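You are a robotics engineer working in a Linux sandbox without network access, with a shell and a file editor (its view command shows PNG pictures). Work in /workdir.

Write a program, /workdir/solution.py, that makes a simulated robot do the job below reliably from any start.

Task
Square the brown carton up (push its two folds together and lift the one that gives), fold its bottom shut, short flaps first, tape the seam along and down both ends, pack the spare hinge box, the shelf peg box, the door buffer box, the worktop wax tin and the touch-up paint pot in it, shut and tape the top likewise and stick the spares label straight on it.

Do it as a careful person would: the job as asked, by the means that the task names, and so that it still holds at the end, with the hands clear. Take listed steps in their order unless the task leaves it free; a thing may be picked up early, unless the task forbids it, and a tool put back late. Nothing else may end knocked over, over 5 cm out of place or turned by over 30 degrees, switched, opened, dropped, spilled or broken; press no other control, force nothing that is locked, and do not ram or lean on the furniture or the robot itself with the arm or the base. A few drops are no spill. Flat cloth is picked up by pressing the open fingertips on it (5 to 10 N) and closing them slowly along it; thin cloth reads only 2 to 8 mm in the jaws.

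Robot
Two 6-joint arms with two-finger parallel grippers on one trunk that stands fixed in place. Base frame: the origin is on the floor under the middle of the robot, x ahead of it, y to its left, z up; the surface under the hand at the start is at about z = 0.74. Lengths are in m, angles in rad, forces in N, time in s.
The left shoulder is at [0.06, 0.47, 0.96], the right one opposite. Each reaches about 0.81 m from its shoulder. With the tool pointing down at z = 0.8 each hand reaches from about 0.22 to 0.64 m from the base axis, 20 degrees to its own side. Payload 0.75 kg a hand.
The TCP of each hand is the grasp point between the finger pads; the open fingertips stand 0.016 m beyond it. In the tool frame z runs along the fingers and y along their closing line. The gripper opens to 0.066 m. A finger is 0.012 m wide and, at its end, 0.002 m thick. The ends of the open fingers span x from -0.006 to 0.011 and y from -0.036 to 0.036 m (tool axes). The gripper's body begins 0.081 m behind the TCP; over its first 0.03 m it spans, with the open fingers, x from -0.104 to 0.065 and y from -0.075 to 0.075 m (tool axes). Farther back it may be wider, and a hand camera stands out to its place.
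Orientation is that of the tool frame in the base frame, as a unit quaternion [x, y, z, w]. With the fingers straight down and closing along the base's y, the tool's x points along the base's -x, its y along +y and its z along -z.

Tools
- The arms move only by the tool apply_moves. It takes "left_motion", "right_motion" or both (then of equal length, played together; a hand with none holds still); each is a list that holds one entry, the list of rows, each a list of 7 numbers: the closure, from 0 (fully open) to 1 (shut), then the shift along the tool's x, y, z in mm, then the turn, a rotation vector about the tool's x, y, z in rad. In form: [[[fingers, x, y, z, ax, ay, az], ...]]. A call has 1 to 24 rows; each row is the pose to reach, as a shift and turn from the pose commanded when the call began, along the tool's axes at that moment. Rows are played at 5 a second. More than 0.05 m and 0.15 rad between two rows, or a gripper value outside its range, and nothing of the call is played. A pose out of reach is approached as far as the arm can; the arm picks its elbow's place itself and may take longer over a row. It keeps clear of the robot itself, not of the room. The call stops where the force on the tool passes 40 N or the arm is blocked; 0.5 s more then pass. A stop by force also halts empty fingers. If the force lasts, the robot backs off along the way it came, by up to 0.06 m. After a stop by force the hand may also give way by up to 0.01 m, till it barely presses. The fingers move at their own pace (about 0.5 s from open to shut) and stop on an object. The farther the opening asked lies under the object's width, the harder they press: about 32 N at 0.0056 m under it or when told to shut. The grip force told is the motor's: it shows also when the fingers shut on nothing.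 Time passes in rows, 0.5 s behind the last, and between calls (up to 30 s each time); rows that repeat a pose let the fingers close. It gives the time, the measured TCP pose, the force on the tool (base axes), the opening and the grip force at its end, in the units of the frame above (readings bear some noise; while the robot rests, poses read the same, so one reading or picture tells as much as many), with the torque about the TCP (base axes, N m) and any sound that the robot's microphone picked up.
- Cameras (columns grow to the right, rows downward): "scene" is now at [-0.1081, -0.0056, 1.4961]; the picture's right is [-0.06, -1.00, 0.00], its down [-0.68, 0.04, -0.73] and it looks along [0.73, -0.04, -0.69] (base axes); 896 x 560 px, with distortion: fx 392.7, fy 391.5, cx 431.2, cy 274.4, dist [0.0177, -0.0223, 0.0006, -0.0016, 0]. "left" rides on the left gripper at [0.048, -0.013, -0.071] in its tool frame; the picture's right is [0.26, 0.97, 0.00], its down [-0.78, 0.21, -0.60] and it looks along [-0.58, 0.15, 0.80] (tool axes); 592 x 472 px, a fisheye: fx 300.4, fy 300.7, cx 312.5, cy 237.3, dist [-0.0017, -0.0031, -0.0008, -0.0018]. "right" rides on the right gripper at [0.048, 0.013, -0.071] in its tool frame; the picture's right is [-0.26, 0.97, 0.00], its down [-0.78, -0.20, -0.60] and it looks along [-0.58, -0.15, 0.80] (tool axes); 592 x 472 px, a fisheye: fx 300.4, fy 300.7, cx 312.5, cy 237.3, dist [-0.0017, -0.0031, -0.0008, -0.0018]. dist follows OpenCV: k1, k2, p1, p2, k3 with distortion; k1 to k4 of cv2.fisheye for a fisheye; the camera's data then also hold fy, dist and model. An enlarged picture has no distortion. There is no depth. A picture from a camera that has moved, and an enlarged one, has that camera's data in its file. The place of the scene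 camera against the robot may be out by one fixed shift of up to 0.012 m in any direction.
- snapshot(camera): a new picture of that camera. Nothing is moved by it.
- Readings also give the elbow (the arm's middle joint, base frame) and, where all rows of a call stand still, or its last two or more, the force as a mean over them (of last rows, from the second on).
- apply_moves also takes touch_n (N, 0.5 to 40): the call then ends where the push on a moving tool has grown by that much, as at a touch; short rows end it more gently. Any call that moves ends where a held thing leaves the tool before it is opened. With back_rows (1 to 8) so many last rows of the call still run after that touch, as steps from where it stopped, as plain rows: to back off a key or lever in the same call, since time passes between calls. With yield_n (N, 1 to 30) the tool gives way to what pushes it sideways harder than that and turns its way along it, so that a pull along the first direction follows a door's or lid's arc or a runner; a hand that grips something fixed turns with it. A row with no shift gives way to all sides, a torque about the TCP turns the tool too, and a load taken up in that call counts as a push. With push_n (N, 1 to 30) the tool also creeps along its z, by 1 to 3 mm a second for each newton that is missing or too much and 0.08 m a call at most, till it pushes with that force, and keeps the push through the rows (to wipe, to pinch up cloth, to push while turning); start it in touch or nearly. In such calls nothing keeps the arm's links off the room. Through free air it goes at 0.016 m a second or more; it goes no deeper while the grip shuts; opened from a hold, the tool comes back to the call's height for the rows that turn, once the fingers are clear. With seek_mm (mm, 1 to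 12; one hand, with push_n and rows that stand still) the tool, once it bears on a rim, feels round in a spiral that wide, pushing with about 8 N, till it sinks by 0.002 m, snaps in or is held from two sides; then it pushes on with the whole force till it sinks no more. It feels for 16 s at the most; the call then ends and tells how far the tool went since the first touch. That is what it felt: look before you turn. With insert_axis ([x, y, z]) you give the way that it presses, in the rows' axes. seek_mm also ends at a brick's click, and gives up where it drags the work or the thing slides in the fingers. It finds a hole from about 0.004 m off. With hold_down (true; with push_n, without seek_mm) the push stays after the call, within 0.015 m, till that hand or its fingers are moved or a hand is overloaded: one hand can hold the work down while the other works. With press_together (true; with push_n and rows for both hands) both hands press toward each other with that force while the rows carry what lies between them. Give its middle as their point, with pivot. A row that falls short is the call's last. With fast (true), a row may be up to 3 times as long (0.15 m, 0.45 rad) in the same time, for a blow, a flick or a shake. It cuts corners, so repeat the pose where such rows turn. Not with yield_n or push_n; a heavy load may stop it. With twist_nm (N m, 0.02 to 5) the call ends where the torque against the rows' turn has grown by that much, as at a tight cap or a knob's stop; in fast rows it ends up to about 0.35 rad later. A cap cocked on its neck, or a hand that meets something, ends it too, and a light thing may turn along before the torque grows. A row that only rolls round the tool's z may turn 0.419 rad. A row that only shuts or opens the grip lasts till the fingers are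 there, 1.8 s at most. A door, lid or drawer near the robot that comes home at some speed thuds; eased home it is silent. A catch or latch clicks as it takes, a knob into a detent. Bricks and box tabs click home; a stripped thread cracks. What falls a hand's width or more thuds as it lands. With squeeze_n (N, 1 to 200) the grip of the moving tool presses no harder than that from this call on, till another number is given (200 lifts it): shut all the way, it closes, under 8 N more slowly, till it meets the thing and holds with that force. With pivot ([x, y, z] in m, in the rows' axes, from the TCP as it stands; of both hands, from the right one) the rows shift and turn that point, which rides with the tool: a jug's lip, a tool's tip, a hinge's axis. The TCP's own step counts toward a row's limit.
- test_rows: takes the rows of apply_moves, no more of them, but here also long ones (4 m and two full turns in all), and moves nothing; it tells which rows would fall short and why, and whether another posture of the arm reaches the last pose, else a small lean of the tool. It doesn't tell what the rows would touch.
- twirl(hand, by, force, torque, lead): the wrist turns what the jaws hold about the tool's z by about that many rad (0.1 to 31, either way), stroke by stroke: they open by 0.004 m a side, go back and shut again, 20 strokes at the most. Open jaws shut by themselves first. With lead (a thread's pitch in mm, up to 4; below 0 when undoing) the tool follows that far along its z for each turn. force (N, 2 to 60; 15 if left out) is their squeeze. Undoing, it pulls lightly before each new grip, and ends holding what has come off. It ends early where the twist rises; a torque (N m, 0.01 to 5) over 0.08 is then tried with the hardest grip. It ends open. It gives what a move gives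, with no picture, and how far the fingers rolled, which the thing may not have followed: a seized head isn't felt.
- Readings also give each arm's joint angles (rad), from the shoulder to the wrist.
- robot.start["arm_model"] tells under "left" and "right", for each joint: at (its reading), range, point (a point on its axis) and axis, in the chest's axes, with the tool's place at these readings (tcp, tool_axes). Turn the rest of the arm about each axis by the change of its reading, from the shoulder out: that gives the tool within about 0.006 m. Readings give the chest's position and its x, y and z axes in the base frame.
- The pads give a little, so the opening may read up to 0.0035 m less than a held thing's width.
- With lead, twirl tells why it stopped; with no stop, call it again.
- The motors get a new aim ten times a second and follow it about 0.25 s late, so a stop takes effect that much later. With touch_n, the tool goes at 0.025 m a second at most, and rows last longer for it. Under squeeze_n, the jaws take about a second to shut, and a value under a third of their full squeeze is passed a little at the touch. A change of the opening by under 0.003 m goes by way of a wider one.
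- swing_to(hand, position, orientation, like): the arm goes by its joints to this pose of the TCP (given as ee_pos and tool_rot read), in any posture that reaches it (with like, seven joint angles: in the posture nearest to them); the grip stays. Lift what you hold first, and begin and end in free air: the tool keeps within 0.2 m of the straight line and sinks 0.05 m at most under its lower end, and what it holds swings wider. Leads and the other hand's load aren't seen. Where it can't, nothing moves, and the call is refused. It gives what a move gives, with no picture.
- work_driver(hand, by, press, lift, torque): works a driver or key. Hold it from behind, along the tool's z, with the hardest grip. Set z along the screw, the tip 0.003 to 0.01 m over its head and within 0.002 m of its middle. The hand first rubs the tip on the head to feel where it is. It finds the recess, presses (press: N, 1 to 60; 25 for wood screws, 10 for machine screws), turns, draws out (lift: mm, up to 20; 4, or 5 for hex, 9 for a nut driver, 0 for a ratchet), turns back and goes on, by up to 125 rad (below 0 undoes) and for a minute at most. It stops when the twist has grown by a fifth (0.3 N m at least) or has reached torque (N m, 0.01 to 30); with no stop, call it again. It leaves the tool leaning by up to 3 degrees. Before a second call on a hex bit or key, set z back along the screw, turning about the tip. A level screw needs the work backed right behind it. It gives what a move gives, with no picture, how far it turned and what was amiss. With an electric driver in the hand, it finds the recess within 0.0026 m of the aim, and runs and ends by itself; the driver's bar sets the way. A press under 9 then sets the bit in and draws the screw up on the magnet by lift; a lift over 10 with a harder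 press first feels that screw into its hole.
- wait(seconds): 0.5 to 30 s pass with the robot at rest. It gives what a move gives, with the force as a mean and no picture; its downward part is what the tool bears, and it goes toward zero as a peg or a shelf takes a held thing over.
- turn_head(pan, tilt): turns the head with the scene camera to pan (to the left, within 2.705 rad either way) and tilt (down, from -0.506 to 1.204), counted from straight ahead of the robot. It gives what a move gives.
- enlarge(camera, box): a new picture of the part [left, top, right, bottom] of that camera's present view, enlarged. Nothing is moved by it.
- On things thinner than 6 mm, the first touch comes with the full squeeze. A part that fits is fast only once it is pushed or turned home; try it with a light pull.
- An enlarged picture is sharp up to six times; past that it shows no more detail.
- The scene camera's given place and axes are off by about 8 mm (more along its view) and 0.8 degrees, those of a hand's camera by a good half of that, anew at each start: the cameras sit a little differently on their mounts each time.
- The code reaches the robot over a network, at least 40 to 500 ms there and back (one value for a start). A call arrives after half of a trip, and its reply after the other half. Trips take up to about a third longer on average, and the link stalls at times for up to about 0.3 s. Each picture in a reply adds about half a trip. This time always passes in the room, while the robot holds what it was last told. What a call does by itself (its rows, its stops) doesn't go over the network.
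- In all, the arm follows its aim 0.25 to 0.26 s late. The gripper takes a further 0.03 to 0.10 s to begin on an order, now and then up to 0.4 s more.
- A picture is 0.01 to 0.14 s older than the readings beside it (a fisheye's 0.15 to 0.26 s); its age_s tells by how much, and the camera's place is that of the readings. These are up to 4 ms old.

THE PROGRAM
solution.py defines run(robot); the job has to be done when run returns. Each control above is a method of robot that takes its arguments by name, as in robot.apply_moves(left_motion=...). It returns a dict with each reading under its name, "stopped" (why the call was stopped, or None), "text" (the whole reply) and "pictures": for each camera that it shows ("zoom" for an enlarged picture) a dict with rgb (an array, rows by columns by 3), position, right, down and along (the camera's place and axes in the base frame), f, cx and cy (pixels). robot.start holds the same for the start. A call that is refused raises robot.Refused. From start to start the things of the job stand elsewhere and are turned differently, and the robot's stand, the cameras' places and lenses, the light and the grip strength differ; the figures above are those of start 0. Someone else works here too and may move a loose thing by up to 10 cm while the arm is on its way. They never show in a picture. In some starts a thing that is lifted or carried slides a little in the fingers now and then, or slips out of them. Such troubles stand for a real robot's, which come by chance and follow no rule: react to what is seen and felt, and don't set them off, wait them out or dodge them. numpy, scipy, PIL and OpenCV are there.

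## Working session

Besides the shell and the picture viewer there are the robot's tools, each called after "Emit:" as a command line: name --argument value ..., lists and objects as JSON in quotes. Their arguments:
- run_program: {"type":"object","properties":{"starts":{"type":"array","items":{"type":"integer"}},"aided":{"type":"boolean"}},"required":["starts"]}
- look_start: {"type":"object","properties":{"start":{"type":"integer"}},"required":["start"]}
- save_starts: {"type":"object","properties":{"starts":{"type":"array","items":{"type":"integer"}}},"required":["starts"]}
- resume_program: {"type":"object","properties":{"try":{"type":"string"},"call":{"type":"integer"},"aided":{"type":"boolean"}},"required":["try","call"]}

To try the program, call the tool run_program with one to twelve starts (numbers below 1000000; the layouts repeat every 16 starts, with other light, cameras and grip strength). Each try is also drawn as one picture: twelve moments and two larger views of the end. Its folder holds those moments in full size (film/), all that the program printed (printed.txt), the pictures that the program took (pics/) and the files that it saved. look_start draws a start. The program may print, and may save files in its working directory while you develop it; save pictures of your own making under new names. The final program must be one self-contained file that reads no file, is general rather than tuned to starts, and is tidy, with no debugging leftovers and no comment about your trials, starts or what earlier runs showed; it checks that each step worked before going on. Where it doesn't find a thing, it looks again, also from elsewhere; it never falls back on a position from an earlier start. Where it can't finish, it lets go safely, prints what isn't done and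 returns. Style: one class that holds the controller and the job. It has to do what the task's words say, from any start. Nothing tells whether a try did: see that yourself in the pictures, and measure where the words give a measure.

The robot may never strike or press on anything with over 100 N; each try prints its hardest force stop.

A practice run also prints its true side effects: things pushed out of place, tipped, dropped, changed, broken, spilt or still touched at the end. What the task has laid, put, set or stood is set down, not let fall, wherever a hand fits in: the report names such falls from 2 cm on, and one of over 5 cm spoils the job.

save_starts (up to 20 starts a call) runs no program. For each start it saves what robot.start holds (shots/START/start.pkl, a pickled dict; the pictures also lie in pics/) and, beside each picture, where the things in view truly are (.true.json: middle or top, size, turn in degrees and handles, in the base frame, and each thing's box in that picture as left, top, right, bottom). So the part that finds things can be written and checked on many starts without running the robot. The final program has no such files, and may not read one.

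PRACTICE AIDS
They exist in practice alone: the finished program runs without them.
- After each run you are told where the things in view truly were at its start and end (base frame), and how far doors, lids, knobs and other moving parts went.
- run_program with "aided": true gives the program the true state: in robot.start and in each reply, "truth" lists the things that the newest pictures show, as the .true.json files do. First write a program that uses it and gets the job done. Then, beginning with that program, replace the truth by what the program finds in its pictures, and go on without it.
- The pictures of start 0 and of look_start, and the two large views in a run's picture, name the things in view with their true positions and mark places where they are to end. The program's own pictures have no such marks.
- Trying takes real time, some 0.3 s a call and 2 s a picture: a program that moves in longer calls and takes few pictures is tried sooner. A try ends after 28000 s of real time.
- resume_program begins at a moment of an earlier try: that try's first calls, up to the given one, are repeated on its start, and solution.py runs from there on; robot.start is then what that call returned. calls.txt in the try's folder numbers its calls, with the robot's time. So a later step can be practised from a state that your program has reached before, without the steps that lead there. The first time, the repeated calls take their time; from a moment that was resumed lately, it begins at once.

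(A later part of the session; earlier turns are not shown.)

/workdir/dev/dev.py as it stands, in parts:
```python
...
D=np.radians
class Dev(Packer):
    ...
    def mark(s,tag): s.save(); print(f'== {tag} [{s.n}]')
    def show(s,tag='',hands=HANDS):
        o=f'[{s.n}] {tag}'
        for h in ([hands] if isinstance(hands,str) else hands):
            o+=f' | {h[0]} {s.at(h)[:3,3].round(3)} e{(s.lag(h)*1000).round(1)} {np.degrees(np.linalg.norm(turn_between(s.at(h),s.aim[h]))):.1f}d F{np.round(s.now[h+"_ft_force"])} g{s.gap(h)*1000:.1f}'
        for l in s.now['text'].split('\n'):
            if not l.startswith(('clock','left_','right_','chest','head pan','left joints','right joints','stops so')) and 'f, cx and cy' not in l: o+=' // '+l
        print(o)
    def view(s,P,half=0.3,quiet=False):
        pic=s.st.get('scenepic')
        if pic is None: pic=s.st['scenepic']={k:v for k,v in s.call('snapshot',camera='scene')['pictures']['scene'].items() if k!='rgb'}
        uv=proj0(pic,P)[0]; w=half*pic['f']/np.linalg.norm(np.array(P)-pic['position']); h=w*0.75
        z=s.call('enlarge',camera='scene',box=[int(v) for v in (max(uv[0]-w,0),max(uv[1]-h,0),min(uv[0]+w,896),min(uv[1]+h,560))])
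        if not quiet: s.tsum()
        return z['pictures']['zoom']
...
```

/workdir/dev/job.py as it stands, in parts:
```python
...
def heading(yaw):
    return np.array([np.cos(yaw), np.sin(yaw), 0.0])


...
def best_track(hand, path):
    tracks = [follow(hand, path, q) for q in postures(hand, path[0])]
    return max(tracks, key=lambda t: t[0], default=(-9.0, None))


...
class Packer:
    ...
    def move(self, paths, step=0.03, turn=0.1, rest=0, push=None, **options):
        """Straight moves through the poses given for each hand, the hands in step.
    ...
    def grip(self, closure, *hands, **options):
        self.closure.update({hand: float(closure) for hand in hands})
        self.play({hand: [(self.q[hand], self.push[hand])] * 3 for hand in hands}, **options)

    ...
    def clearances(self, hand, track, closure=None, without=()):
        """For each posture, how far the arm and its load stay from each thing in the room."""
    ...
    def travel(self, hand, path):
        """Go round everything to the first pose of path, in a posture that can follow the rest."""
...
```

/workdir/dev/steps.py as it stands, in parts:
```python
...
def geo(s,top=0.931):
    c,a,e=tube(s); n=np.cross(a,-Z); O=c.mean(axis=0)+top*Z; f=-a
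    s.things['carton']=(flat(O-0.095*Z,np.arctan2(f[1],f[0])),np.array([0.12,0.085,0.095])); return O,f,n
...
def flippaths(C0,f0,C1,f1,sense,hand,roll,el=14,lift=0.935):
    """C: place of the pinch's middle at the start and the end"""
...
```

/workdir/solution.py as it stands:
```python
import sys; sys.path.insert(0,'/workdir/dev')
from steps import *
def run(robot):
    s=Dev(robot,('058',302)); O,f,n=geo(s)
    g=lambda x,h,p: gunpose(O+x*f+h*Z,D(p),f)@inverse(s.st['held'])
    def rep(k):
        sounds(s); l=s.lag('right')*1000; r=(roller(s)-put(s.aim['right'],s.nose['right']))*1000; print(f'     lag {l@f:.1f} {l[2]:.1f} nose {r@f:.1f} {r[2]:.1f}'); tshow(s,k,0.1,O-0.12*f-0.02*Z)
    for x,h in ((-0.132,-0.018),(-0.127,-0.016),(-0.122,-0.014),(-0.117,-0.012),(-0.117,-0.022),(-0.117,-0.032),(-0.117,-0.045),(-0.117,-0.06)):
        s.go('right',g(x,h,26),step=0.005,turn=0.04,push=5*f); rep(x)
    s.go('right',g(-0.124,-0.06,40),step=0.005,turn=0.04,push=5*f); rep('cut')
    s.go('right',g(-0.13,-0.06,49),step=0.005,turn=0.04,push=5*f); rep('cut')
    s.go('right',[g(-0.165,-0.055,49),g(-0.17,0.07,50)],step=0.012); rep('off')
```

View /workdir/tmp/m.png

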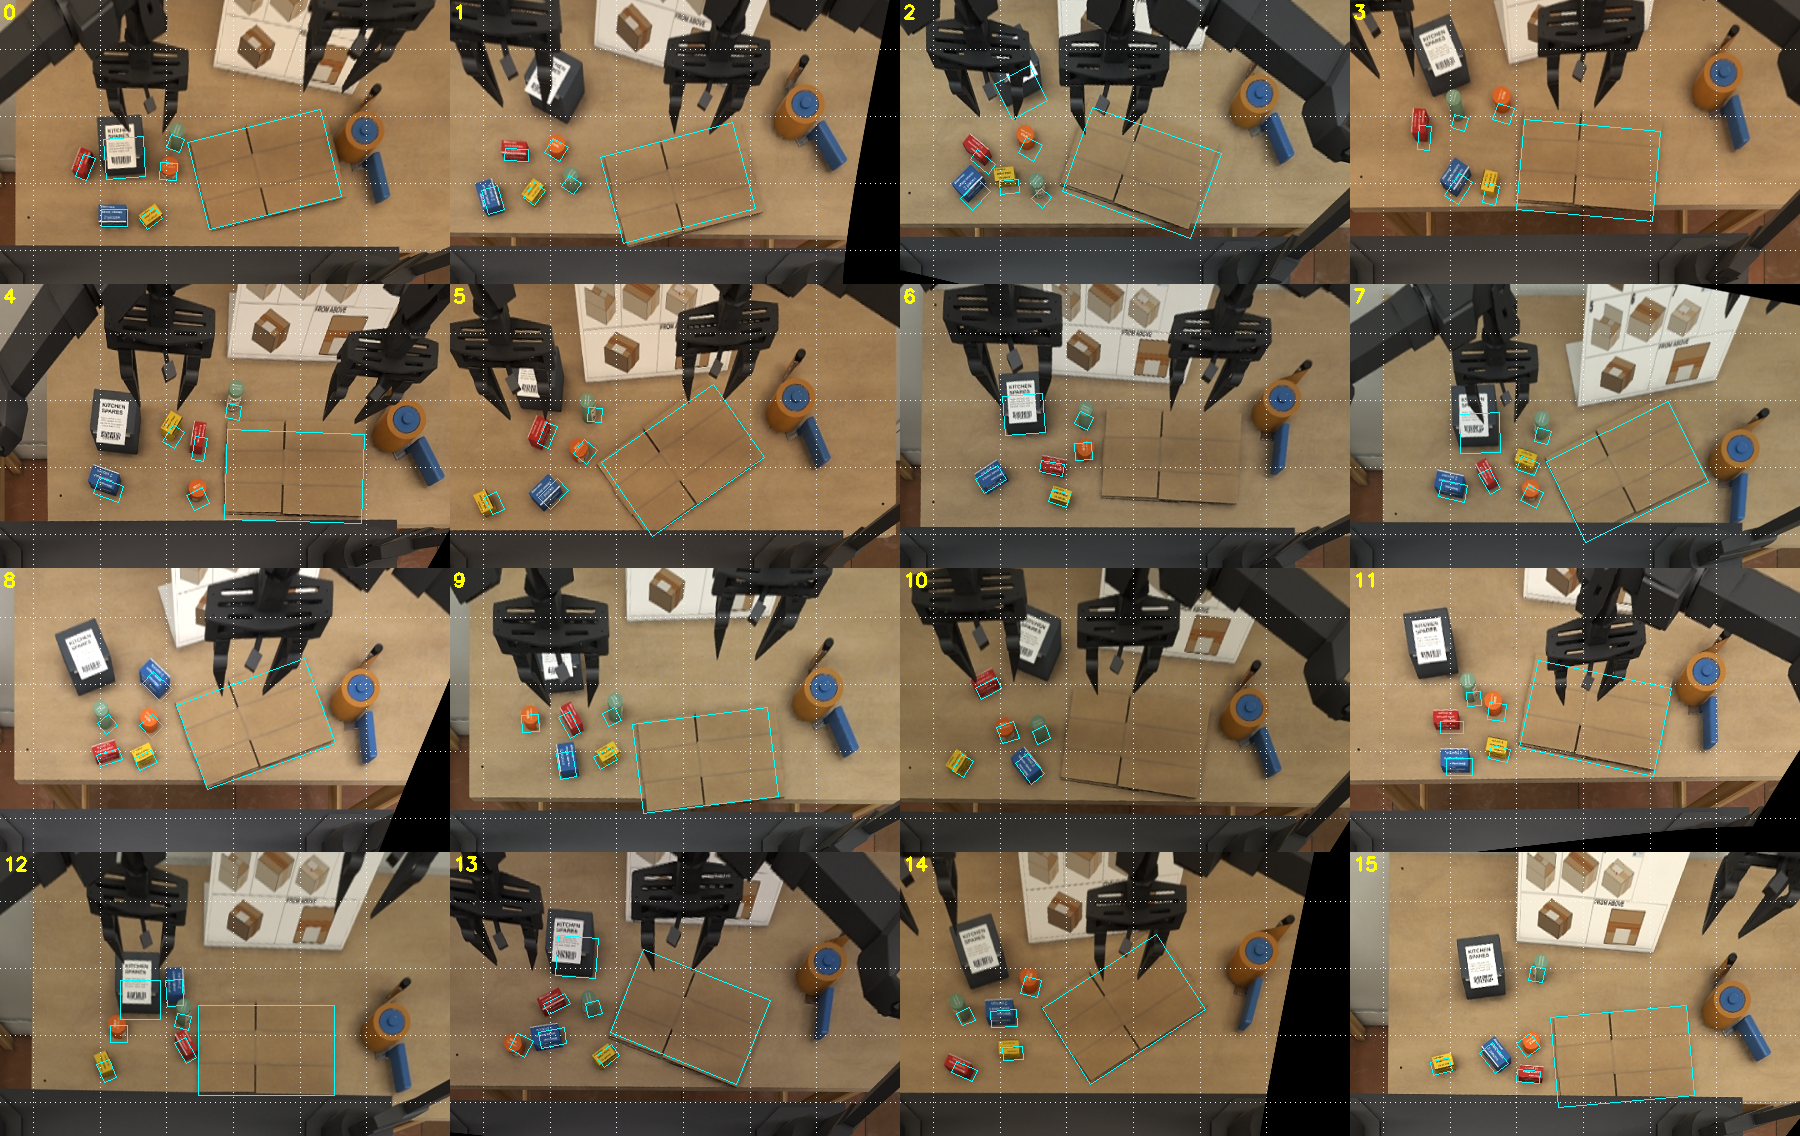

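```bash
cd /workdir; for r in 043 044 045 046 047 048 052 053 054 055 056 057 058 061; do echo "#### $r"; tail -n +3 runs/${r}*/solution.py | cut -c1-260; done | head -c 22000
```

```text
#### 043
def ang(s,n): return s.st['seen']['brown carton '+n]['now']
def run(robot):
    s=Dev(robot,('042',130)); V=[0.45,-0.2,0.9]; s.view(V,0.25,True)
    L=s.aim['left']; s.go('left',along(shift(L,0.03*Z),[0,0,-0.03]),step=0.005); s.view(V,0.25)
    c,a,e=tube(s); n=np.cross(a,-Z); tubethings(s,c,a,e); L=tool((c[0]+c[1])/2+1.003*Z-0.065*a+0.006*n,n*np.cos(D(30))-Z*np.sin(D(30)),-a)
    s.travel('left',[shift(L,0.04*Z),L]); s.go('left',L,step=0.005); s.show('hold','left'); s.view(V,0.25); s.mark('moved')
    for top,hold in ((90,0),(90,10),(90,30),(90,0),(120,0),(120,20)):
        c,a,e=tube(s); m=-unit(a-e*(a@e)); Hn=(c[1]+c[2])/2+0.925*Z; w=np.cross(Z,m); w*=np.sign(w@s.aim['right'][:3,1])
        t0=ang(s,'right bottom flap')
        P=[tip(flap_pt(Hn,m,D(t),0.062,0.004),-Z+0.1*m,w) for t in np.linspace(t0-12,top,6)]
        s.go('right',[shift(P[0],0.02*Z),P[0]]); s.go('right',P[1:],step=0.015); s.show('','right')
        if hold: s.call('wait',seconds=hold); s.show('','right')
        s.view(V,0.25,True); a1=ang(s,'right bottom flap'); s.go('right',P[::-1]+[shift(P[0],0.03*Z)]); s.view(V,0.25,True); a2=ang(s,'right bottom flap')
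        s.call('wait',seconds=8); s.view(V,0.25,True); print('##',top,hold,a1,'->',a2,ang(s,'right bottom flap'),'wall',s.wall())
#### 044
def run(robot):
    s=Dev(robot,('043',182)); V=[0.45,-0.2,0.9]; s.view(V,0.25)
    c,a,e=tube(s); tubethings(s,c,a,e); m=unit(a-e*(a@e)); Hn=(c[0]+c[3])/2+0.925*Z
    P=wedgepath(Hn,m,100,np.cross(Z,-m))
    s.travel('right',P); s.go('right',P[1],step=0.01); s.show('touch','right')
    for k in (5,8,len(P)):
        s.go('right',P[k-3:k] if k<9 else P[8:],step=0.012); s.show(f'k{k}','right'); s.view(V,0.25)
    s.mark('far down')
    s.go('right',P[:2:-1]+[shift(P[3],0.04*Z)]); s.by('left',0.05*Z); s.view(V,0.25); s.mark('shorts')
    c,a,e=tube(s); n=np.cross(a,-Z); HF=(c[0]+c[1])/2+0.929*Z; HB=(c[2]+c[3])/2+0.929*Z
    def LP(Hn,m,el0,el1,f): return [tip(flap_pt(Hn,m,D(t),0.062,off),f*np.cos(D(el))-Z*np.sin(D(el)),np.cross(Z,f)) for t,off,el in [(0,0.035,el0)]+[(t,0.004,el0+(el1-el0)*t/90) for t in range(0,91,10)]]
    L=LP(HF,n,32,38,n); R=LP(HB,-n,45,55,unit(-n-0.6*a)); s.grip(1,'left')
    s.travel('left',L); s.travel('right',R); s.mark('long ready')
    for k in (2,4,6,8):
        s.move({'left':L[k-1:k+1],'right':R[k-1:k+1]},step=0.008); s.show(f'k{k}'); s.view(V,0.25)
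#### 045
def run(robot):
    s=Dev(robot,('044',194)); V=[0.45,-0.2,0.9]; s.view(V,0.25)
    c,a,e=tube(s); tubethings(s,c,a,e); m=-unit(a-e*(a@e)); Hn=c[1]+0.045*e+0.925*Z
    z=-Z*np.cos(D(25))-e*np.sin(D(25))
    def T(x,dz,g):
        o=tip(Hn+(x-g/2)*m+dz*Z,z,m)
        return o if o[:3,0]@e>0 else tip(Hn+(x-g/2)*m+dz*Z,z,-m)
    P=[T(0.05,0.06,0.066),T(0.055,0.0,0.066),T(0.055,-0.025,0.066)]
    s.grip(0,'right'); s.travel('right',P); s.go('right',P[1:],step=0.008); s.show('in','right'); s.view(V,0.25)
    for g in (0.045,0.03,0.022,0.016):
        s.closure['right']=1-g/0.066; s.go('right',T(g-0.003,-0.025,g),step=0.003,rest=2); s.show(f'g{g}','right'); s.view(V,0.25)
    s.call('wait',seconds=10); s.view(V,0.25)
    s.grip(0.5,'right'); s.by('right',0.1*Z); s.view(V,0.25); s.mark('creased')
#### 046
def run(robot):
    s=Dev(robot,('045',203)); V=[0.45,-0.2,0.9]
    c,a,e=tube(s); m=-unit(a-e*(a@e))
    s.closure['right']=1-0.014/0.066
    try: s.by('right',-0.008*m,step=0.003,rest=2)
    except Slip: print('slip'); s.grip(s.closure['right'],'right')
    s.show('crease','right'); s.call('wait',seconds=10); s.view(V,0.25)
    s.grip(0.5,'right'); s.by('right',0.1*Z); s.view(V,0.25); s.mark('creased')
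    s.travel('left',along(s.aim['left'],[0,0,-0.1]))
    c,a,e=tube(s); tubethings(s,c,a,e); m=unit(a-e*(a@e)); n=np.cross(a,-Z); Hn=c[0]+0.04*e+0.925*Z
    T=farcrease(Hn,m,e); P=[T(0.04,0.09),T(0.04,0.05),T(0.045,0),T(0.04,-0.028)]
    s.grip(0,'right'); print('# gaps',s.clearances('right',best_track('right',P)[1]).min(axis=0)[-3:])
    s.travel('right',P); s.go('right',P[1:],step=0.008); s.show('in','right'); s.view(V,0.25); s.mark('in')
    for g,x in ((0.045,0.028),(0.03,0.018),(0.024,0.012)):
        s.closure['right']=1-g/0.066
        try: s.go('right',T(x,-0.028,g),step=0.003,rest=2)
        except Slip: print('slip'); s.go('right',T(x,-0.028,g),step=0.003,rest=2)
        s.show(f'g{g}','right'); s.view(V,0.25)
    s.call('wait',seconds=10); s.view(V,0.25)
    s.grip(0.3,'right'); s.go('right',T(0.04,0.09)); s.view(V,0.25); s.mark('far creased')
#### 047
def run(robot):
    s=Dev(robot,('046',228)); V=[0.45,-0.2,0.9]; s.view(V,0.25)
    c,a,e=tube(s); tubethings(s,c,a,e); n=np.cross(a,-Z); HF=(c[0]+c[1])/2+0.929*Z; HB=(c[2]+c[3])/2+0.929*Z
    def LP(Hn,m,el0,el1,f): return [tip(flap_pt(Hn,m,D(t),0.062,off),f*np.cos(D(el))-Z*np.sin(D(el)),np.cross(Z,f)) for t,off,el in [(0,0.035,el0)]+[(t,0.002,el0+(el1-el0)*t/90) for t in range(0,101,10)]]
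    L=LP(HF,n,32,38,n); R=LP(HB,-n,45,55,unit(-n-0.6*a)); s.grip(1,'left','right')
    s.travel('left',L); s.travel('right',R); s.mark('long ready')
    for k0,k in ((1,4),(4,7),(7,10),(10,12)):
        s.move({'left':L[k0:k],'right':R[k0:k]},step=0.008); s.show(f'k{k}'); s.view(V,0.25)
    s.mark('long down')
#### 048
def geo(s):
    c,a,e=tube(s); n=np.cross(a,-Z); O=c.mean(axis=0)+0.931*Z; f=-a
    s.things['carton']=(flat(O-0.095*Z,np.arctan2(f[1],f[0])),np.array([0.12,0.085,0.095])); return O,f,n
def run(robot):
    s=Dev(robot,('047',240)); V=[0.43,-0.17,0.9]
    for k in ('flapF','flapB'): s.things.pop(k)
    s.by('right',0.007*Z); d=np.array([-0.05,0.005,0])
    s.move({h:shift(s.aim[h],d) for h in HANDS},step=0.008); s.view(V,0.25); O,f,n=geo(s); print('#',O)
    s.by('left',0.09*Z-0.02*n); s.grip(0,'left'); s.view(V,0.25); O,f,n=geo(s)
    L=holdpose(O-0.062*f+0.006*n+0.008*Z,heading(D(-79)),30); P=[shift(L,0.07*Z-0.01*n),L]
    s.by('right',0.03*f,step=0.008)
    s.travel('left',P); s.go('left',L,step=0.008,push=-11*Z); s.show('hold'); s.view(V,0.25)
    s.by('right',0.08*Z); s.view(V,0.25); s.show('held','left'); s.mark('held')
    G=flat([0.546,-0.595,0.769],D(-8)); takegun(s,G); s.show('gun','right'); s.mark('gun')
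#### 052
def run(robot):
    s=Dev(robot,('050',282)); O,f,n=geo(s); fixgun(s)
    g=lambda x,h,p: gunpose(O+x*f+h*Z,D(p),f)@inverse(s.st['held'])
    s.travel('right',[g(0.15,0.03,60),g(0.15,-0.045,73)]); tshow(s,'over'); fixgun(s)
    s.go('right',[g(0.15,0.03,60),g(0.15,-0.045,73)],step=0.01); tshow(s,'down'); fixgun(s)
    W=[(0.15,-0.045,73,0*f),(0.132,-0.045,73,-4*f),(0.132,-0.02,68,-4*f),(0.132,0,60,-4*f),(0.1285,0.0085,60,-3*f-3*Z),(0.12,0.012,60,-7*Z),(0.09,0.012,60,-7*Z),(0.06,0.012,60,-7*Z),(0.06,0.06,60,0*Z)]
    for k,(x,h,p,F) in enumerate(W):
        s.go('right',g(x,h,p),step=0.005,push=F); sounds(s); tshow(s,k,0.13,O+0.09*f+0.02*Z)
#### 053
def run(robot):
    s=Dev(robot,('048',243)); V=[0.43,-0.17,0.9]; O,f,n=geo(s)
    s.by('right',0.04*f,step=0.008)
    s.by('left',0.08*Z-0.06*n); s.grip(0,'left'); s.view(V,0.25); O,f,n=geo(s)
    Hn=O-0.083*n-0.05*f-0.002*Z
    P=[holdpose(flap_pt(Hn,n,D(t),0.066,off),n,33) for t,off in ((40,0.03),(45,0.008),(60,0.008),(75,0.008),(90,0.008))]
    s.travel('left',P); s.go('left',P[1:],step=0.008,push=[0*Z,-3*Z,-5*Z,-8*Z]); s.show('F','left'); s.view(V,0.25)
    T=s.aim['left']; piv=put(T,[0,0,TIP])+0.033*f
    Q=[turned(T,n,D(-3)*np.sign(np.cross(n,-f)[2])*-1,piv)]; Q.append(turned(Q[0],Z,D(29),piv)); Q.append(turned(T,Z,D(29),piv))
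    print('#',[put(q,[[0,0.033,TIP],[0,-0.033,TIP]])[:,2].round(4) for q in Q],best_track('left',[T]+Q)[0])
    s.go('left',Q,step=0.008,push=[-6*Z,-6*Z,-12*Z]); s.show('straddle','left'); s.view(V,0.25)
    s.by('right',0.08*Z); s.view(V,0.25); s.mark('held')
    G=flat([0.546,-0.595,0.769],D(-8)); takegun(s,G); s.show('gun','right'); s.view(V,0.25); s.mark('gun')
#### 054
def run(robot):
    s=Dev(robot,('053',262)); O,f,n=geo(s); s.st['held']=inverse(GRIP)
    s.go('left',s.aim['left'],push=-16*Z)
    g=lambda x,h,p: gunpose(O+x*f+h*Z,D(p),f)@inverse(s.st['held'])
    s.travel('right',[g(0.15,0.03,53),g(0.14,-0.022,63),g(0.13,0.01,55),g(-0.132,0.012,47),g(-0.132,-0.075,47),g(-0.132,-0.075,68)]); tshow(s,'over'); fixgun(s)
    s.go('right',[g(0.15,0.03,53),g(0.147,-0.022,62)],step=0.01); tshow(s,'down'); fixgun(s)
    W=[(0.132,-0.022,65,-8*f),(0.132,0,58,-7*f),(0.1285,0.0085,56,-5*f-4*Z),(0.12,0.012,56,-2*f-7*Z),(0.08,0.012,60,-8*Z),(0.035,0.012,64,-8*Z)]
    for k,(x,h,p,F) in enumerate(W):
        s.go('right',g(x,h,p),step=0.005,push=F); sounds(s); tshow(s,k,0.15,O+0.06*f+0.02*Z)
    s.mark('half')
    s.by('left',0.04*Z-0.03*n,step=0.01); tshow(s,'off',0.2)
    L=holdpose(O-0.05*n+0.0*f+0.008*Z,n,33); s.go('left',shift(L,0.04*Z-0.03*n)); tshow(s,'aside',0.2)
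    s.go('left',[shift(L,0.01*Z),L],step=0.008,push=[0*Z,-14*Z]); s.show('hold','left'); tshow(s,'hold',0.2); s.mark('hop')
#### 055
def run(robot):
    s=Dev(robot,('054',286)); O,f,n=geo(s); s.by('left',0.05*Z-0.04*n); s.grip(0,'left')
    T=O+0.125*f-0.02*Z
    handlook(s,'left',T,[T+0.1*f-0.2*n+h*Z for h in (0.0,0.04,0.08)],0.08,(-0.4,0,0))
    s.by('right',0.03*f+0.02*Z,step=0.005); sounds(s); s.call('snapshot',camera='left')
    handlook(s,'left',T,[T+0.12*f-0.18*n+h*Z for h in (0.0,0.04,0.08)],0.1,(-0.4,0,0))
#### 056
def run(robot):
    s=Dev(robot,('054',268)); O,f,n=geo(s)
    g=lambda x,h,p: gunpose(O+x*f+h*Z,D(p),f)@inverse(s.st['held'])
    fixgun(s)
    W=[(0.134,-0.022,65,-6*f),(0.134,0.005,58,-5*f),(0.133,0.02,56,-3*f),(0.118,0.028,56,0*Z),(0.108,0.014,56,-3*Z),(0.08,0.012,60,-7*Z),(0.035,0.012,64,-7*Z)]
    for k,(x,h,p,F) in enumerate(W):
        s.go('right',g(x,h,p),step=0.005,push=F); sounds(s); tshow(s,k,0.15,O+0.06*f+0.02*Z)
    s.mark('half')
    s.by('left',0.04*Z-0.03*n,step=0.01); tshow(s,'off',0.2)
    L=holdpose(O-0.05*n+0.0*f+0.008*Z,n,33); s.go('left',shift(L,0.04*Z-0.03*n)); tshow(s,'aside',0.2)
    s.go('left',[shift(L,0.01*Z),L],step=0.008,push=[0*Z,-14*Z]); s.show('hold','left'); tshow(s,'hold',0.2); s.mark('hop')
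#### 057
def run(robot):
    s=Dev(robot,('056',288)); O,f,n=geo(s)
    g=lambda x,h,p: gunpose(O+x*f+h*Z,D(p),f)@inverse(s.st['held'])
    W=[(-0.04,0.012,54,-7*Z),(-0.11,0.012,45,-7*Z),(-0.128,0.012,44,-4*Z),(-0.14,0.0,44,0*Z),(-0.134,-0.012,44,5*f),(-0.134,-0.04,44,6*f),(-0.134,-0.07,44,6*f),(-0.134,-0.07,54,6*f),(-0.137,-0.07,64,6*f),(-0.141,-0.07,72,6*f),(-0.16,-0.075,72,0*f),(-0.18,-0.03
    for k,(x,h,p,F) in enumerate(W):
        s.go('right',g(x,h,p),step=0.006,turn=0.04,push=F); sounds(s); tshow(s,k,0.15,O-0.09*f-0.01*Z)
#### 058
def run(robot):
    s=Dev(robot,('057',294)); O,f,n=geo(s)
    g=lambda x,h,p: gunpose(O+x*f+h*Z,D(p),f)@inverse(s.st['held'])
    W=[(-0.122,0.012,30,-5*Z),(-0.138,0.002,28,0*Z),(-0.136,-0.008,28,2*f),(-0.136,-0.02,28,2*f),(-0.136,-0.035,28,2*f),(-0.136,-0.05,30,2*f)]
    for k,(x,h,p,F) in enumerate(W):
        s.go('right',g(x,h,p),step=0.006,turn=0.04,push=F); sounds(s); tshow(s,k,0.1,O-0.12*f-0.02*Z)
#### 061
def run(robot):
    s=Dev(robot,('058',300)); O,f,n=geo(s)
    g=lambda x,h,p: gunpose(O+x*f+h*Z,D(p),f)@inverse(s.st['held'])
    W=[(-0.132,-0.004,28,9*f),(-0.132,-0.03,28,9*f),(-0.132,-0.07,30,9*f),(-0.132,-0.07,56,8*f)]
    for k,(x,h,p,F) in enumerate(W):
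        s.go('right',g(x,h,p),step=0.006,turn=0.04,push=F); sounds(s); tshow(s,k,0.1,O-0.12*f-0.02*Z)
    s.go('right',[g(-0.165,-0.055,52),g(-0.17,0.06,52)],step=0.012); sounds(s)
    s.by('left',0.05*Z-0.05*n); putgun(s,flat([0.546,-0.595,0.769],D(-8))); s.view(O-0.06*f,0.14); s.mark('back')
    s.travel('left',tool([0.35,0.1,1.05],-Z,Y)); O,f,n=geo(s)
    O1=np.array([0.42,-0.165,0.931]); f1=heading(D(12))
    P=[tip(O+0.04*Z,-Z,-n),tip(O,-Z,-n),tip(O1,-Z,np.cross(Z,f1))]
    s.travel('right',P); s.go('right',P[1],step=0.01,push=-6*Z); s.go('right',P[2],step=0.01,turn=0.04,push=-6*Z); s.by('right',0.05*Z); s.view(O1,0.25); s.mark('dragged')
```

```bash
cd /workdir; for r in 038 039 040 041 042; do echo "#### $r"; tail -n +3 runs/${r}*/solution.py | cut -c1-240 | tail -16; grep -E "T\[" runs/${r}*/printed.txt | cut -c1-150 | tail -7; done; for r in 043 044 046 047 053; do echo "## $r";  grep -E "T\[" runs/${r}*/printed.txt | cut -c1-150 | sed -n '1p;$p'; done
```

```text
#### 038
def run(robot):
    s=Dev(robot,('037',93)); s.show('before','right'); print(s.q['right'],s.joints('right'))
    try: s.grip(0.3,'right')
    except Trouble: print(s.now['text'][:400])
    s.go('right',along(s.aim['right'],[0,0,-0.05]),step=0.015)
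    s.things['carton']=(flat([0.455,-0.19,0.875],D(-144)),np.array([0.17,0.09,0.135]))
    s.travel('right',tool([0.28,-0.62,1.08],-Z,Y)); s.view([0.45,-0.17,0.88]); s.mark('stood')
   T[98] wall 65.0 | bot R-1.5 B-0.2 | top R0.8 | ([0.429, -0.122, 0.876], -143.0, 90)
#### 039
def run(robot):
    s=Dev(robot,('038',98)); V=[0.45,-0.2,0.9]; s.view(V,0.25)
    c,a,e=tube(s); Hn=(c[1]+c[2])/2+0.925*Z; m=-unit(a-e*(a@e))
    s.grip(1,'right')
    def P(ang,off=0.002,el=70): return tip(flap_pt(Hn,m,D(ang),0.06,off),m*np.cos(D(el))-Z*np.sin(D(el)),np.cross(Z,m))
    path=[shift(P(0,0.03,55),0.06*Z),P(0,0.03,55)]+[P(t,el=55+t/4) for t in range(0,131,10)]
    s.travel('right',path); s.go('right',path[1:3],step=0.015); s.show('touch','right')
    for k in (6,9,12):
        s.go('right',path[k-3:k],step=0.01); s.show(f'k{k}','right'); s.view(V,0.25)
    s.by('right',0.1*Z); s.view(V,0.25)
   T[2] wall 2.0 | bot L0.0 F0.0 B0.0 | top L0.0 F0.0 | ([0.487, -0.142, 0.742], -112.0, 0)
   T[7] wall 2.0 | bot F0.0 B0.0 | top L0.0 F0.0 B0.0 | ([0.487, -0.142, 0.742], -112.0, 0)
   T[9] wall 2.0 | bot F0.0 B0.0 | top L0.0 F0.0 B0.0 | ([0.487, -0.142, 0.742], -112.0, 0)
   T[11] wall 2.0 | bot F0.0 B0.0 | top L0.0 F0.0 B0.0 | ([0.487, -0.142, 0.742], -112.0, 0)
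   T[13] wall 2.0 | bot L0.0 B0.0 | top L0.0 F0.0 B0.0 | ([0.487, -0.142, 0.742], -112.0, 0)
#### 040
def run(robot):
    s=Dev(robot,('038',98)); V=[0.45,-0.2,0.9]; s.view(V,0.25)
    c,a,e=tube(s); Hn=(c[1]+c[2])/2+0.925*Z; m=-unit(a-e*(a@e))
    s.grip(1,'right')
    def P(ang,off=0.002,el=70): return tip(flap_pt(Hn,m,D(ang),0.06,off),m*np.cos(D(el))-Z*np.sin(D(el)),np.cross(Z,m))
    path=[shift(P(0,0.03,55),0.06*Z),P(0,0.03,55)]+[P(t,el=55+t/4) for t in range(0,131,10)]
    s.travel('right',path); s.go('right',path[1:3],step=0.015); s.show('touch','right')
    for k in (6,9,12):
        s.go('right',path[k-3:k],step=0.01); s.show(f'k{k}','right'); s.view(V,0.25)
    s.by('right',0.1*Z); s.view(V,0.25)
   T[99] wall 65.0 | bot R-1.5 B-0.2 | top R0.8 | ([0.429, -0.122, 0.876], -143.0, 90)
   T[104] wall 65.0 | bot L0.6 R0.6 F0.4 B-0.2 | top R0.8 B0.4 | ([0.445, -0.122, 0.876], -139.0, 90)
   T[106] wall 64.5 | bot R1.4 F0.4 B-0.2 | top R0.8 F1.0 B0.4 | ([0.463, -0.119, 0.876], -137.0, 90)
   T[108] wall 61.9 | bot R2.0 F0.4 B-0.2 | top R0.8 F0.8 B0.4 | ([0.482, -0.115, 0.876], -136.0, 90)
   T[110] wall 61.9 | bot L0.6 R1.5 F0.4 B-0.2 | top R0.8 B0.4 | ([0.482, -0.115, 0.876], -136.0, 90)
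#### 041
def run(robot):
    s=Dev(robot,('038',98)); V=[0.45,-0.2,0.9]; s.true_up('right'); s.show('sync'); s.view(V,0.25)
    c,a,e=tube(s); n=np.cross(a,-Z); Hn=(c[1]+c[2])/2+0.925*Z; m=-unit(a-e*(a@e))
    s.grip(1,'right'); s.grip(0,'left')
    Ls=[tool((c[0]+c[1])/2+1.009*Z+0.008*n+0.006*Z,n*np.cos(D(20))-Z*np.sin(D(20)),sg*a) for sg in (1,-1)]
    L=Ls[s.choose('left',[[shift(L,0.04*Z),L] for L in Ls],without=('carton',))]
    s.travel('left',[shift(L,0.04*Z),L])
    for dz in (0.01,0.0,-0.005,-0.01):
        s.go('left',shift(L,dz*Z),step=0.005); s.show(f'dz{dz}','left')
    def P(ang,off=0.002,el=70): return tip(flap_pt(Hn,m,D(ang),0.06,off),m*np.cos(D(el))-Z*np.sin(D(el)),np.cross(Z,m))
    path=[shift(P(0,0.03,55),0.06*Z),P(0,0.03,55)]+[P(t,el=55+t/4) for t in range(0,131,10)]
    s.travel('right',path); s.go('right',path[1:3],step=0.015); s.show('touch','right'); s.mark('ready')
    for k in (6,9,12):
        s.go('right',path[k-3:k],step=0.01); s.show(f'k{k}'); s.view(V,0.25)
    s.by('right',0.1*Z); s.view(V,0.25)
   T[100] wall 65.0 | bot R-1.5 B-0.2 | top  | ([0.429, -0.122, 0.876], -143.0, 90)
   T[112] wall 85.6 | bot L0.6 R2.5 F0.3 B-0.2 | top R0.8 | ([0.429, -0.122, 0.876], -143.0, 90)
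   T[114] wall 95.4 | bot L0.6 R12.4 F-0.3 B-0.2 | top R0.8 | ([0.43, -0.123, 0.876], -143.0, 90)
   T[116] wall 106.1 | bot L0.6 R14.7 F-2.3 B-0.2 | top R0.8 F-1.5 | ([0.432, -0.125, 0.876], -143.0, 90)
   T[118] wall 84.5 | bot L0.6 R4.9 F-1.5 B-0.2 | top F-0.7 | ([0.431, -0.124, 0.876], -143.0, 90)
#### 042
def run(robot):
    s=Dev(robot,('041',118)); V=[0.45,-0.2,0.9]; s.view(V,0.25)
    c,a,e=tube(s); tubethings(s,c,a,e); m=-unit(a-e*(a@e))
    P=shortpath(s,c[1],e,m,m,0.925)
    s.go('right',P[:3],step=0.02); s.show('touch','right')
    for k in (5,7,10,13):
        s.go('right',P[k-3:k] if k>7 else P[k-2:k],step=0.01); s.show(f'k{k}','right'); s.view(V,0.25)
    s.by('right',0.12*Z); s.view(V,0.25); s.mark('near done')
    c,a,e=tube(s); tubethings(s,c,a,e); m=unit(a-e*(a@e))
    P=shortpath(s,c[0],e,m,-m,0.925)
    s.travel('right',P); s.go('right',P[:3],step=0.02); s.show('touch','right')
    for k in (5,7,10,13):
        s.go('right',P[k-3:k] if k>7 else P[k-2:k],step=0.01); s.show(f'k{k}','right'); s.view(V,0.25)
    s.go("right",P[:6][::-1]); s.view(V,0.25)
   T[128] wall 88.8 | bot L0.6 R78.5 F-10.4 B-1.5 | top R0.8 F-7.9 | ([0.442, -0.132, 0.876], -141.0, 90)
   T[130] wall 84.8 | bot L0.6 R40.0 F-4.3 B-1.5 | top F-1.2 | ([0.436, -0.125, 0.876], -141.0, 90)
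   T[134] wall 83.9 | bot L21.1 R40.0 F-3.3 B-2.4 | top L-1.0 | ([0.426, -0.131, 0.88], -143.0, 89)
   T[136] wall 83.9 | bot L30.9 R40.0 F-3.2 B-2.4 | top L-1.0 | ([0.432, -0.141, 0.879], -150.0, 88)
   T[138] wall 77.7 | bot L32.9 R40.3 F-5.5 B-7.9 | top L-1.0 | ([0.424, -0.146, 0.876], -152.0, 90)
   T[140] wall 74.5 | bot L25.8 R40.6 F-5.3 B-10.9 | top L-1.0 F1.9 | ([0.409, -0.155, 0.876], -154.0, 90)
   T[142] wall 82.5 | bot L15.5 R39.5 F-1.4 B-3.5 | top F0.8 | ([0.409, -0.142, 0.876], -147.0, 89)
## 043
   T[133] wall 84.9 | bot L0.6 R40.0 F-1.4 B-1.5 | top F-0.0 | ([0.431, -0.119, 0.876], -143.0, 90)
   T[137] wall 84.9 | bot L0.6 R40.0 F1.0 B-1.5 | top F-0.0 | ([0.431, -0.119, 0.876], -143.0, 90)
## 044
   T[183] wall 87.3 | bot L0.5 R72.9 F-0.6 B-1.4 | top R0.7 | ([0.431, -0.119, 0.876], -144.0, 90)
   T[202] wall 90.9 | bot L44.7 R72.8 F4.2 B2.3 | top B10.5 | ([0.438, -0.14, 0.879], -146.0, 91)
## 046
   T[207] wall 86.0 | bot L44.4 R156.1 F-0.8 B-1.3 | top R0.7 F0.4 | ([0.438, -0.113, 0.878], -145.0, 90)
   T[228] wall 87.7 | bot L92.1 R89.9 F-0.9 B-1.3 | top L-0.8 | ([0.433, -0.109, 0.876], -146.0, 90)
## 047
   T[229] wall 87.7 | bot L91.6 R89.8 F-0.8 B-1.3 | top L-0.8 | ([0.434, -0.107, 0.876], -147.0, 90)
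   T[240] wall 88.1 | bot L90.0 R90.0 F85.4 B90.3 | top B-1.7 | ([0.433, -0.104, 0.876], -147.0, 90)
## 053
   T[247] wall 92.1 | bot R90.0 F51.4 B90.3 | top R0.6 F7.7 B-2.6 | ([0.414, -0.078, 0.876], -150.0, 90)
   T[262] wall 92.1 | bot L90.0 R90.0 F87.9 B90.3 | top R0.6 | ([0.415, -0.079, 0.876], -150.0, 90)
```

```bash
cd /workdir; cat > solution.py <<'EOF'
import sys; sys.path.insert(0,'/workdir/dev')
from steps import *
def run(robot):
    s=Dev(robot,('061',324)); V=[0.42,-0.16,0.88]; s.view(V,0.25); O,f,n=geo(s)
    C0=np.array([*O[:2],0.854]); C1=np.array([0.42,-0.165,0.74+0.075]); f1=heading(D(15))
    best=None
    for sense in (1,-1):
        o={}
        for h in HANDS:
            c=[flippaths(C0,f,C1,f1,sense,h,r) for r in (1,-1)]; t=[best_track(h,p) for p in c]; i=int(np.argmax([x[0] for x in t])); o[h]=(t[i][0],c[i],t[i][1])
            print('#',sense,h,i,round(t[i][0],2),None if t[i][1] is None else dict(zip(['table']+list(s.things)+['o'],s.clearances(h,t[i][1],0).min(axis=0).round(3).tolist())))
        m=min(v[0] for v in o.values())
        if best is None or m>best[0]: best=(m,o)
    P={h:best[1][h][1] for h in HANDS}; s.grip(0,'left','right')
    for h in HANDS: s.travel(h,P[h])
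    s.mark('ready'); s.view(V,0.25)
    F=7; push=lambda k,i:{'left':F*n,'right':-F*n}
    s.move({h:P[h][1] for h in HANDS},step=0.005,push={'left':F*n,'right':-F*n}); s.show('pinch'); s.view(V,0.25)
    for a,b in ((2,3),(3,5),(5,7),(7,9),(9,11),(11,13)):
        s.move({h:P[h][a:b] for h in HANDS},step=0.015,turn=0.08,push={'left':F*n,'right':-F*n}); s.show(f'k{b}'); s.view(V,0.25)
    s.move({h:P[h][13] for h in HANDS},step=0.01); s.view(V,0.25); s.mark('flipped')
EOF
python3 dev/dry.py 13 r
```

```text
dry ok 347 1.2 s
# 1 left 0 0.23 {'table': -0.006, 'trunk': 0.053, 'spare hinge box': 0.039, 'shelf peg box': -0.015, 'door buffer box': 0.103, 'touch-up paint pot': 0.043, 'wall': 0.352, 'worktop wax tin': 0.107, 'carton': -0.006, 'o': 0.046}
# 1 right 0 0.19 {'table': 0.033, 'trunk': 0.198, 'spare hinge box': 0.395, 'shelf peg box': 0.264, 'door buffer box': 0.369, 'touch-up paint pot': 0.279, 'wall': 0.154, 'worktop wax tin': 0.495, 'carton': -0.017, 'o': 0.321}
# -1 left 1 -5.15 {'table': 0.033, 'trunk': 0.053, 'spare hinge box': 0.059, 'shelf peg box': 0.007, 'door buffer box': 0.103, 'touch-up paint pot': 0.043, 'wall': 0.353, 'worktop wax tin': 0.107, 'carton': -0.005, 'o': 0.046}
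# -1 right 1 0.19 {'table': -0.006, 'trunk': 0.198, 'spare hinge box': 0.395, 'shelf peg box': 0.264, 'door buffer box': 0.369, 'touch-up paint pot': 0.279, 'wall': 0.154, 'worktop wax tin': 0.496, 'carton': -0.018, 'o': 0.321}
```

```bash
cd /workdir; sed -i 's/0.854\]); C1=np.array(\[0.42,-0.165,0.74+0.075\])/0.929-0.082]); C1=np.array([0.42,-0.19,0.74+0.082])/; s/sense,h,r) for r/sense,h,r,18) for r/' solution.py; python3 dev/dry.py 13 r
```

```text
dry ok 346 0.7 s
# 1 left 0 0.32 {'table': 0.011, 'trunk': 0.058, 'spare hinge box': 0.06, 'shelf peg box': -0.015, 'door buffer box': 0.125, 'touch-up paint pot': 0.06, 'wall': 0.351, 'worktop wax tin': 0.141, 'carton': -0.027, 'o': 0.034}
# 1 right 0 0.21 {'table': 0.036, 'trunk': 0.197, 'spare hinge box': 0.394, 'shelf peg box': 0.283, 'door buffer box': 0.367, 'touch-up paint pot': 0.277, 'wall': 0.157, 'worktop wax tin': 0.494, 'carton': 0.001, 'o': 0.328}
# -1 left 1 -5.09 {'table': 0.036, 'trunk': 0.058, 'spare hinge box': 0.082, 'shelf peg box': 0.01, 'door buffer box': 0.125, 'touch-up paint pot': 0.06, 'wall': 0.352, 'worktop wax tin': 0.141, 'carton': -0.026, 'o': 0.034}
# -1 right 1 0.21 {'table': 0.011, 'trunk': 0.197, 'spare hinge box': 0.394, 'shelf peg box': 0.283, 'door buffer box': 0.367, 'touch-up paint pot': 0.277, 'wall': 0.157, 'worktop wax tin': 0.495, 'carton': 0.002, 'o': 0.332}
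```

Emit:
resume_program --try "061_start13" --call 324 --aided true

```text
start 13: the program ran to its end; ended at 731 s after 22 calls; force stops 0; side effects: spares pins is still touched; picture: runs/064_start13/film.png
truly, at the start (base frame, m): brown carton middle [0.487, -0.142, 0.742], turned -112.0 degrees; spare hinge box middle [0.392, 0.192, 0.757], turned 100.0 degrees; brown carton inside top [0.445, -0.126, 0.828], turned -112.0 degrees; shelf peg box middle [0.338, 0.027, 0.753], turned -52.0 degrees; door buffer box middle [0.494, 0.179, 0.755], turned -62.0 degrees; worktop wax tin middle [0.37, 0.286, 0.753], turned -118.0 degrees; touch-up paint pot middle [0.48, 0.069, 0.765], turned -167.0 degrees; spares label middle [0.609, 0.121, 0.815], turned -94.0 degrees; brown carton left bottom flap middle [0.416, -0.076, 0.749], turned to 0.0 degrees (shut 90.0, open 0.0); brown carton front bottom flap middle [0.399, -0.107, 0.742], turned to 0.0 degrees (shut 90.0, open 0.0); brown carton back bottom flap middle [0.337, -0.265, 0.752], turned to 0.0 degrees (shut 90.0, open 0.0); brown carton left wall middle [0.499, -0.109, 0.749], turned to 2.0 degrees (shut 90.0, open 0.0); label feeder middle [0.635, 0.119, 0.777], turned -94.0 degrees; brown carton back wall middle [0.424, -0.3, 0.752], turned to 178.0 degrees (shut 90.0, open 0.0); brown carton left top flap middle [0.583, -0.143, 0.749], turned to 0.0 degrees (shut 90.0, open 0.0); brown carton front top flap middle [0.574, -0.177, 0.742], turned to 0.0 degrees (shut 90.0, open 0.0)
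truly, at the end (base frame, m): brown carton middle [0.394, -0.113, 0.792], turned 16.0 degrees; spare hinge box middle [0.392, 0.192, 0.757], turned 100.0 degrees; brown carton inside top [0.417, -0.196, 0.748], turned 16.0 degrees; shelf peg box middle [0.317, 0.044, 0.753], turned -54.0 degrees; door buffer box middle [0.494, 0.179, 0.755], turned -62.0 degrees; worktop wax tin middle [0.37, 0.286, 0.753], turned -118.0 degrees; touch-up paint pot middle [0.479, 0.074, 0.765], turned -164.0 degrees; spares label middle [0.609, 0.121, 0.815], turned -94.0 degrees; brown carton back wall middle [0.435, -0.282, 0.793], turned to 88.0 degrees (shut 90.0, open 0.0); brown carton front top flap middle [0.394, -0.112, 0.886], turned to -0.7 degrees (shut 90.0, open 0.0); brown carton back top flap middle [0.435, -0.281, 0.887], turned to 0.5 degrees (shut 90.0, open 0.0); brown carton back bottom flap middle [0.423, -0.24, 0.742], turned to 89.9 degrees (shut 90.0, open 0.0); brown carton front bottom flap middle [0.405, -0.154, 0.742], turned to 90.2 degrees (shut 90.0, open 0.0); brown carton left bottom flap middle [0.339, -0.22, 0.746], turned to 89.9 degrees (shut 90.0, open 0.0); brown carton right bottom flap middle [0.49, -0.174, 0.746], turned to 89.9 degrees (shut 90.0, open 0.0); brown carton left top flap middle [0.296, -0.23, 0.882], turned to -0.6 degrees (shut 90.0, open 0.0)
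truly, parts that move: brown carton left bottom flap turns from 90 (shut) to 0 (open) degrees: 0 at the start, 0 to 90 on the way, 89.9 at the end; brown carton front bottom flap turns from 90 (shut) to 0 (open) degrees: 0 at the start, 0 to 90.3 on the way, 90.2 at the end; brown carton back bottom flap turns from 90 (shut) to 0 (open) degrees: 0 at the start, 0 to 90.2 on the way, 89.9 at the end; brown carton left wall turns from 90 (shut) to 0 (open) degrees: 2 at the start, 2 to 92.1 on the way, 92 at the end; brown carton back wall turns from 90 (shut) to 0 (open) degrees: 178 at the start, 87.9 to 178 on the way, 88 at the end; brown carton left top flap turns from 90 (shut) to 0 (open) degrees: 0 at the start, -0.7 to 0 on the way, -0.6 at the end; brown carton front top flap turns from 90 (shut) to 0 (open) degrees: 0 at the start, -0.8 to 5.1 on the way, -0.7 at the end; brown carton right bottom flap turns from 90 (shut) to 0 (open) degrees: 90 at the start, 89.9 to 90 on the way, 89.9 at the end
 0.328}
# -1 left 1 -5.09 {'table': 0.036, 'trunk': 0.057, 'spare hinge box': 0.082, 'shelf peg box': 0.01, 'door buffer box': 0.125, 'touch-up paint pot': 0.06, 'wall': 0.352, 'worktop wax tin': 0.141, 'carton': -0.027, 'o': 0.035}
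# -1 right 1 0.22 {'table': 0.011, 'trunk': 0.197, 'spare hinge box': 0.394, 'shelf peg box': 0.282, 'door buffer box': 0.367, 'touch-up paint pot': 0.277, 'wall': 0.158, 'worktop wax tin': 0.494, 'carton': 0.002, 'o': 0.332}
== ready [329]
   T[330] wall 92.1 | bot L90.0 R90.0 F90.3 B90.1 | top F1.8 | ([0.388, -0.092, 0.876], -149.0, 90)
[331] pinch | l [ 0.385 -0.075  0.862] e[ 3.1  0.7 10.5] 1.4d F[-6. 10.  3.] g65.2 | r [ 0.492 -0.265  0.848] e[  4.7 -13.8  -4. ] 1.9d F[ 6. -7. -3.] g66.1
   T[332] wall 92.1 | bot L90.0 R90.0 F90.3 B90.1 | top R0.6 F-0.4 | ([0.391, -0.097, 0.876], -150.0, 90)
[333] k3 | l [ 0.383 -0.074  0.942] e[1.5 1.1 2.6] 0.7d F[-4.  6. -2.] g65.1 | r [ 0.494 -0.262  0.933] e[  6.8 -11.2  -6.7] 2.2d F[ 4. -4. -1.] g66.1
   T[334] wall 92.1 | bot L90.0 R90.0 F90.3 B90.0 | top F-0.8 | ([0.387, -0.098, 0.948], -152.0, 93)
[335] k5 | l [ 0.38  -0.08   0.941] e[-2.6 -1.1  3.8] 0.3d F[-4.  4.  0.] g65.0 | r [ 0.481 -0.275  0.936] e[  5.3 -13.   -1.2] 2.1d F[ 4. -5.  0.] g66.1
   T[336] wall 92.1 | bot L90.0 R90.0 F90.3 B90.0 | top F-0.8 | ([0.369, -0.113, 0.956], -180.0, 97)
[337] k7 | l [ 0.388 -0.078  0.93 ] e[ 1.5  3.5 -4.6] 1.2d F[-4.  8. -2.] g65.8 | r [ 0.471 -0.284  0.935] e[  3.7 -12.2   0.2] 1.9d F[ 3. -6.  3.] g66.1
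   T[338] wall 92.1 | bot L90.0 R90.0 F90.2 B90.0 | top F-0.8 | ([0.363, -0.118, 0.934], 34.0, 93)
[339] k9 | l [ 0.406 -0.075  0.928] e[14.7 10.7 -9.3] 2.3d F[-1.  7. -4.] g65.8 | r [ 0.462 -0.292  0.935] e[  3.5 -11.6  -1.5] 1.3d F[ 4. -6.  1.] g66.1
   T[340] wall 92.1 | bot L90.0 R90.0 F90.2 B90.0 | top F-0.8 B0.5 | ([0.378, -0.115, 0.915], 24.0, 89)
[341] k11 | l [ 0.416 -0.077  0.94 ] e[22.2 14.3 -0. ] 3.3d F[ 0.  8. -2.] g65.7 | r [ 0.446 -0.3    0.934] e[ -0.1 -11.2  -5.7] 1.6d F[ 3. -8. -2.] g66.1
   T[342] wall 92.0 | bot L90.0 R90.0 F90.2 B89.9 | top F-0.8 B0.5 | ([0.404, -0.112, 0.909], 21.0, 85)
[343] k13 | l [ 0.417 -0.08   0.842] e[23.5 10.8 15.5] 3.2d F[-2. 11.  8.] g66.1 | r [ 0.448 -0.3    0.826] e[  1.8 -11.8  -1.2] 1.8d F[-0. -8.  2.] g66.0
   T[344] wall 92.0 | bot L89.9 R89.9 F90.2 B89.9 | top F-0.8 B0.5 | ([0.402, -0.112, 0.836], 13.0, 97)
   T[346] wall 92.0 | bot L89.9 R89.9 F90.2 B89.9 | top L-0.6 F-0.7 B0.5 | ([0.394, -0.113, 0.792], 16.0, 90)
== flipped [346]
```

```bash
cd /workdir; python3 dev/mont.py last zoom 5 380
```

```text
/workdir/runs/064_start13 11 (1900, 714)
```

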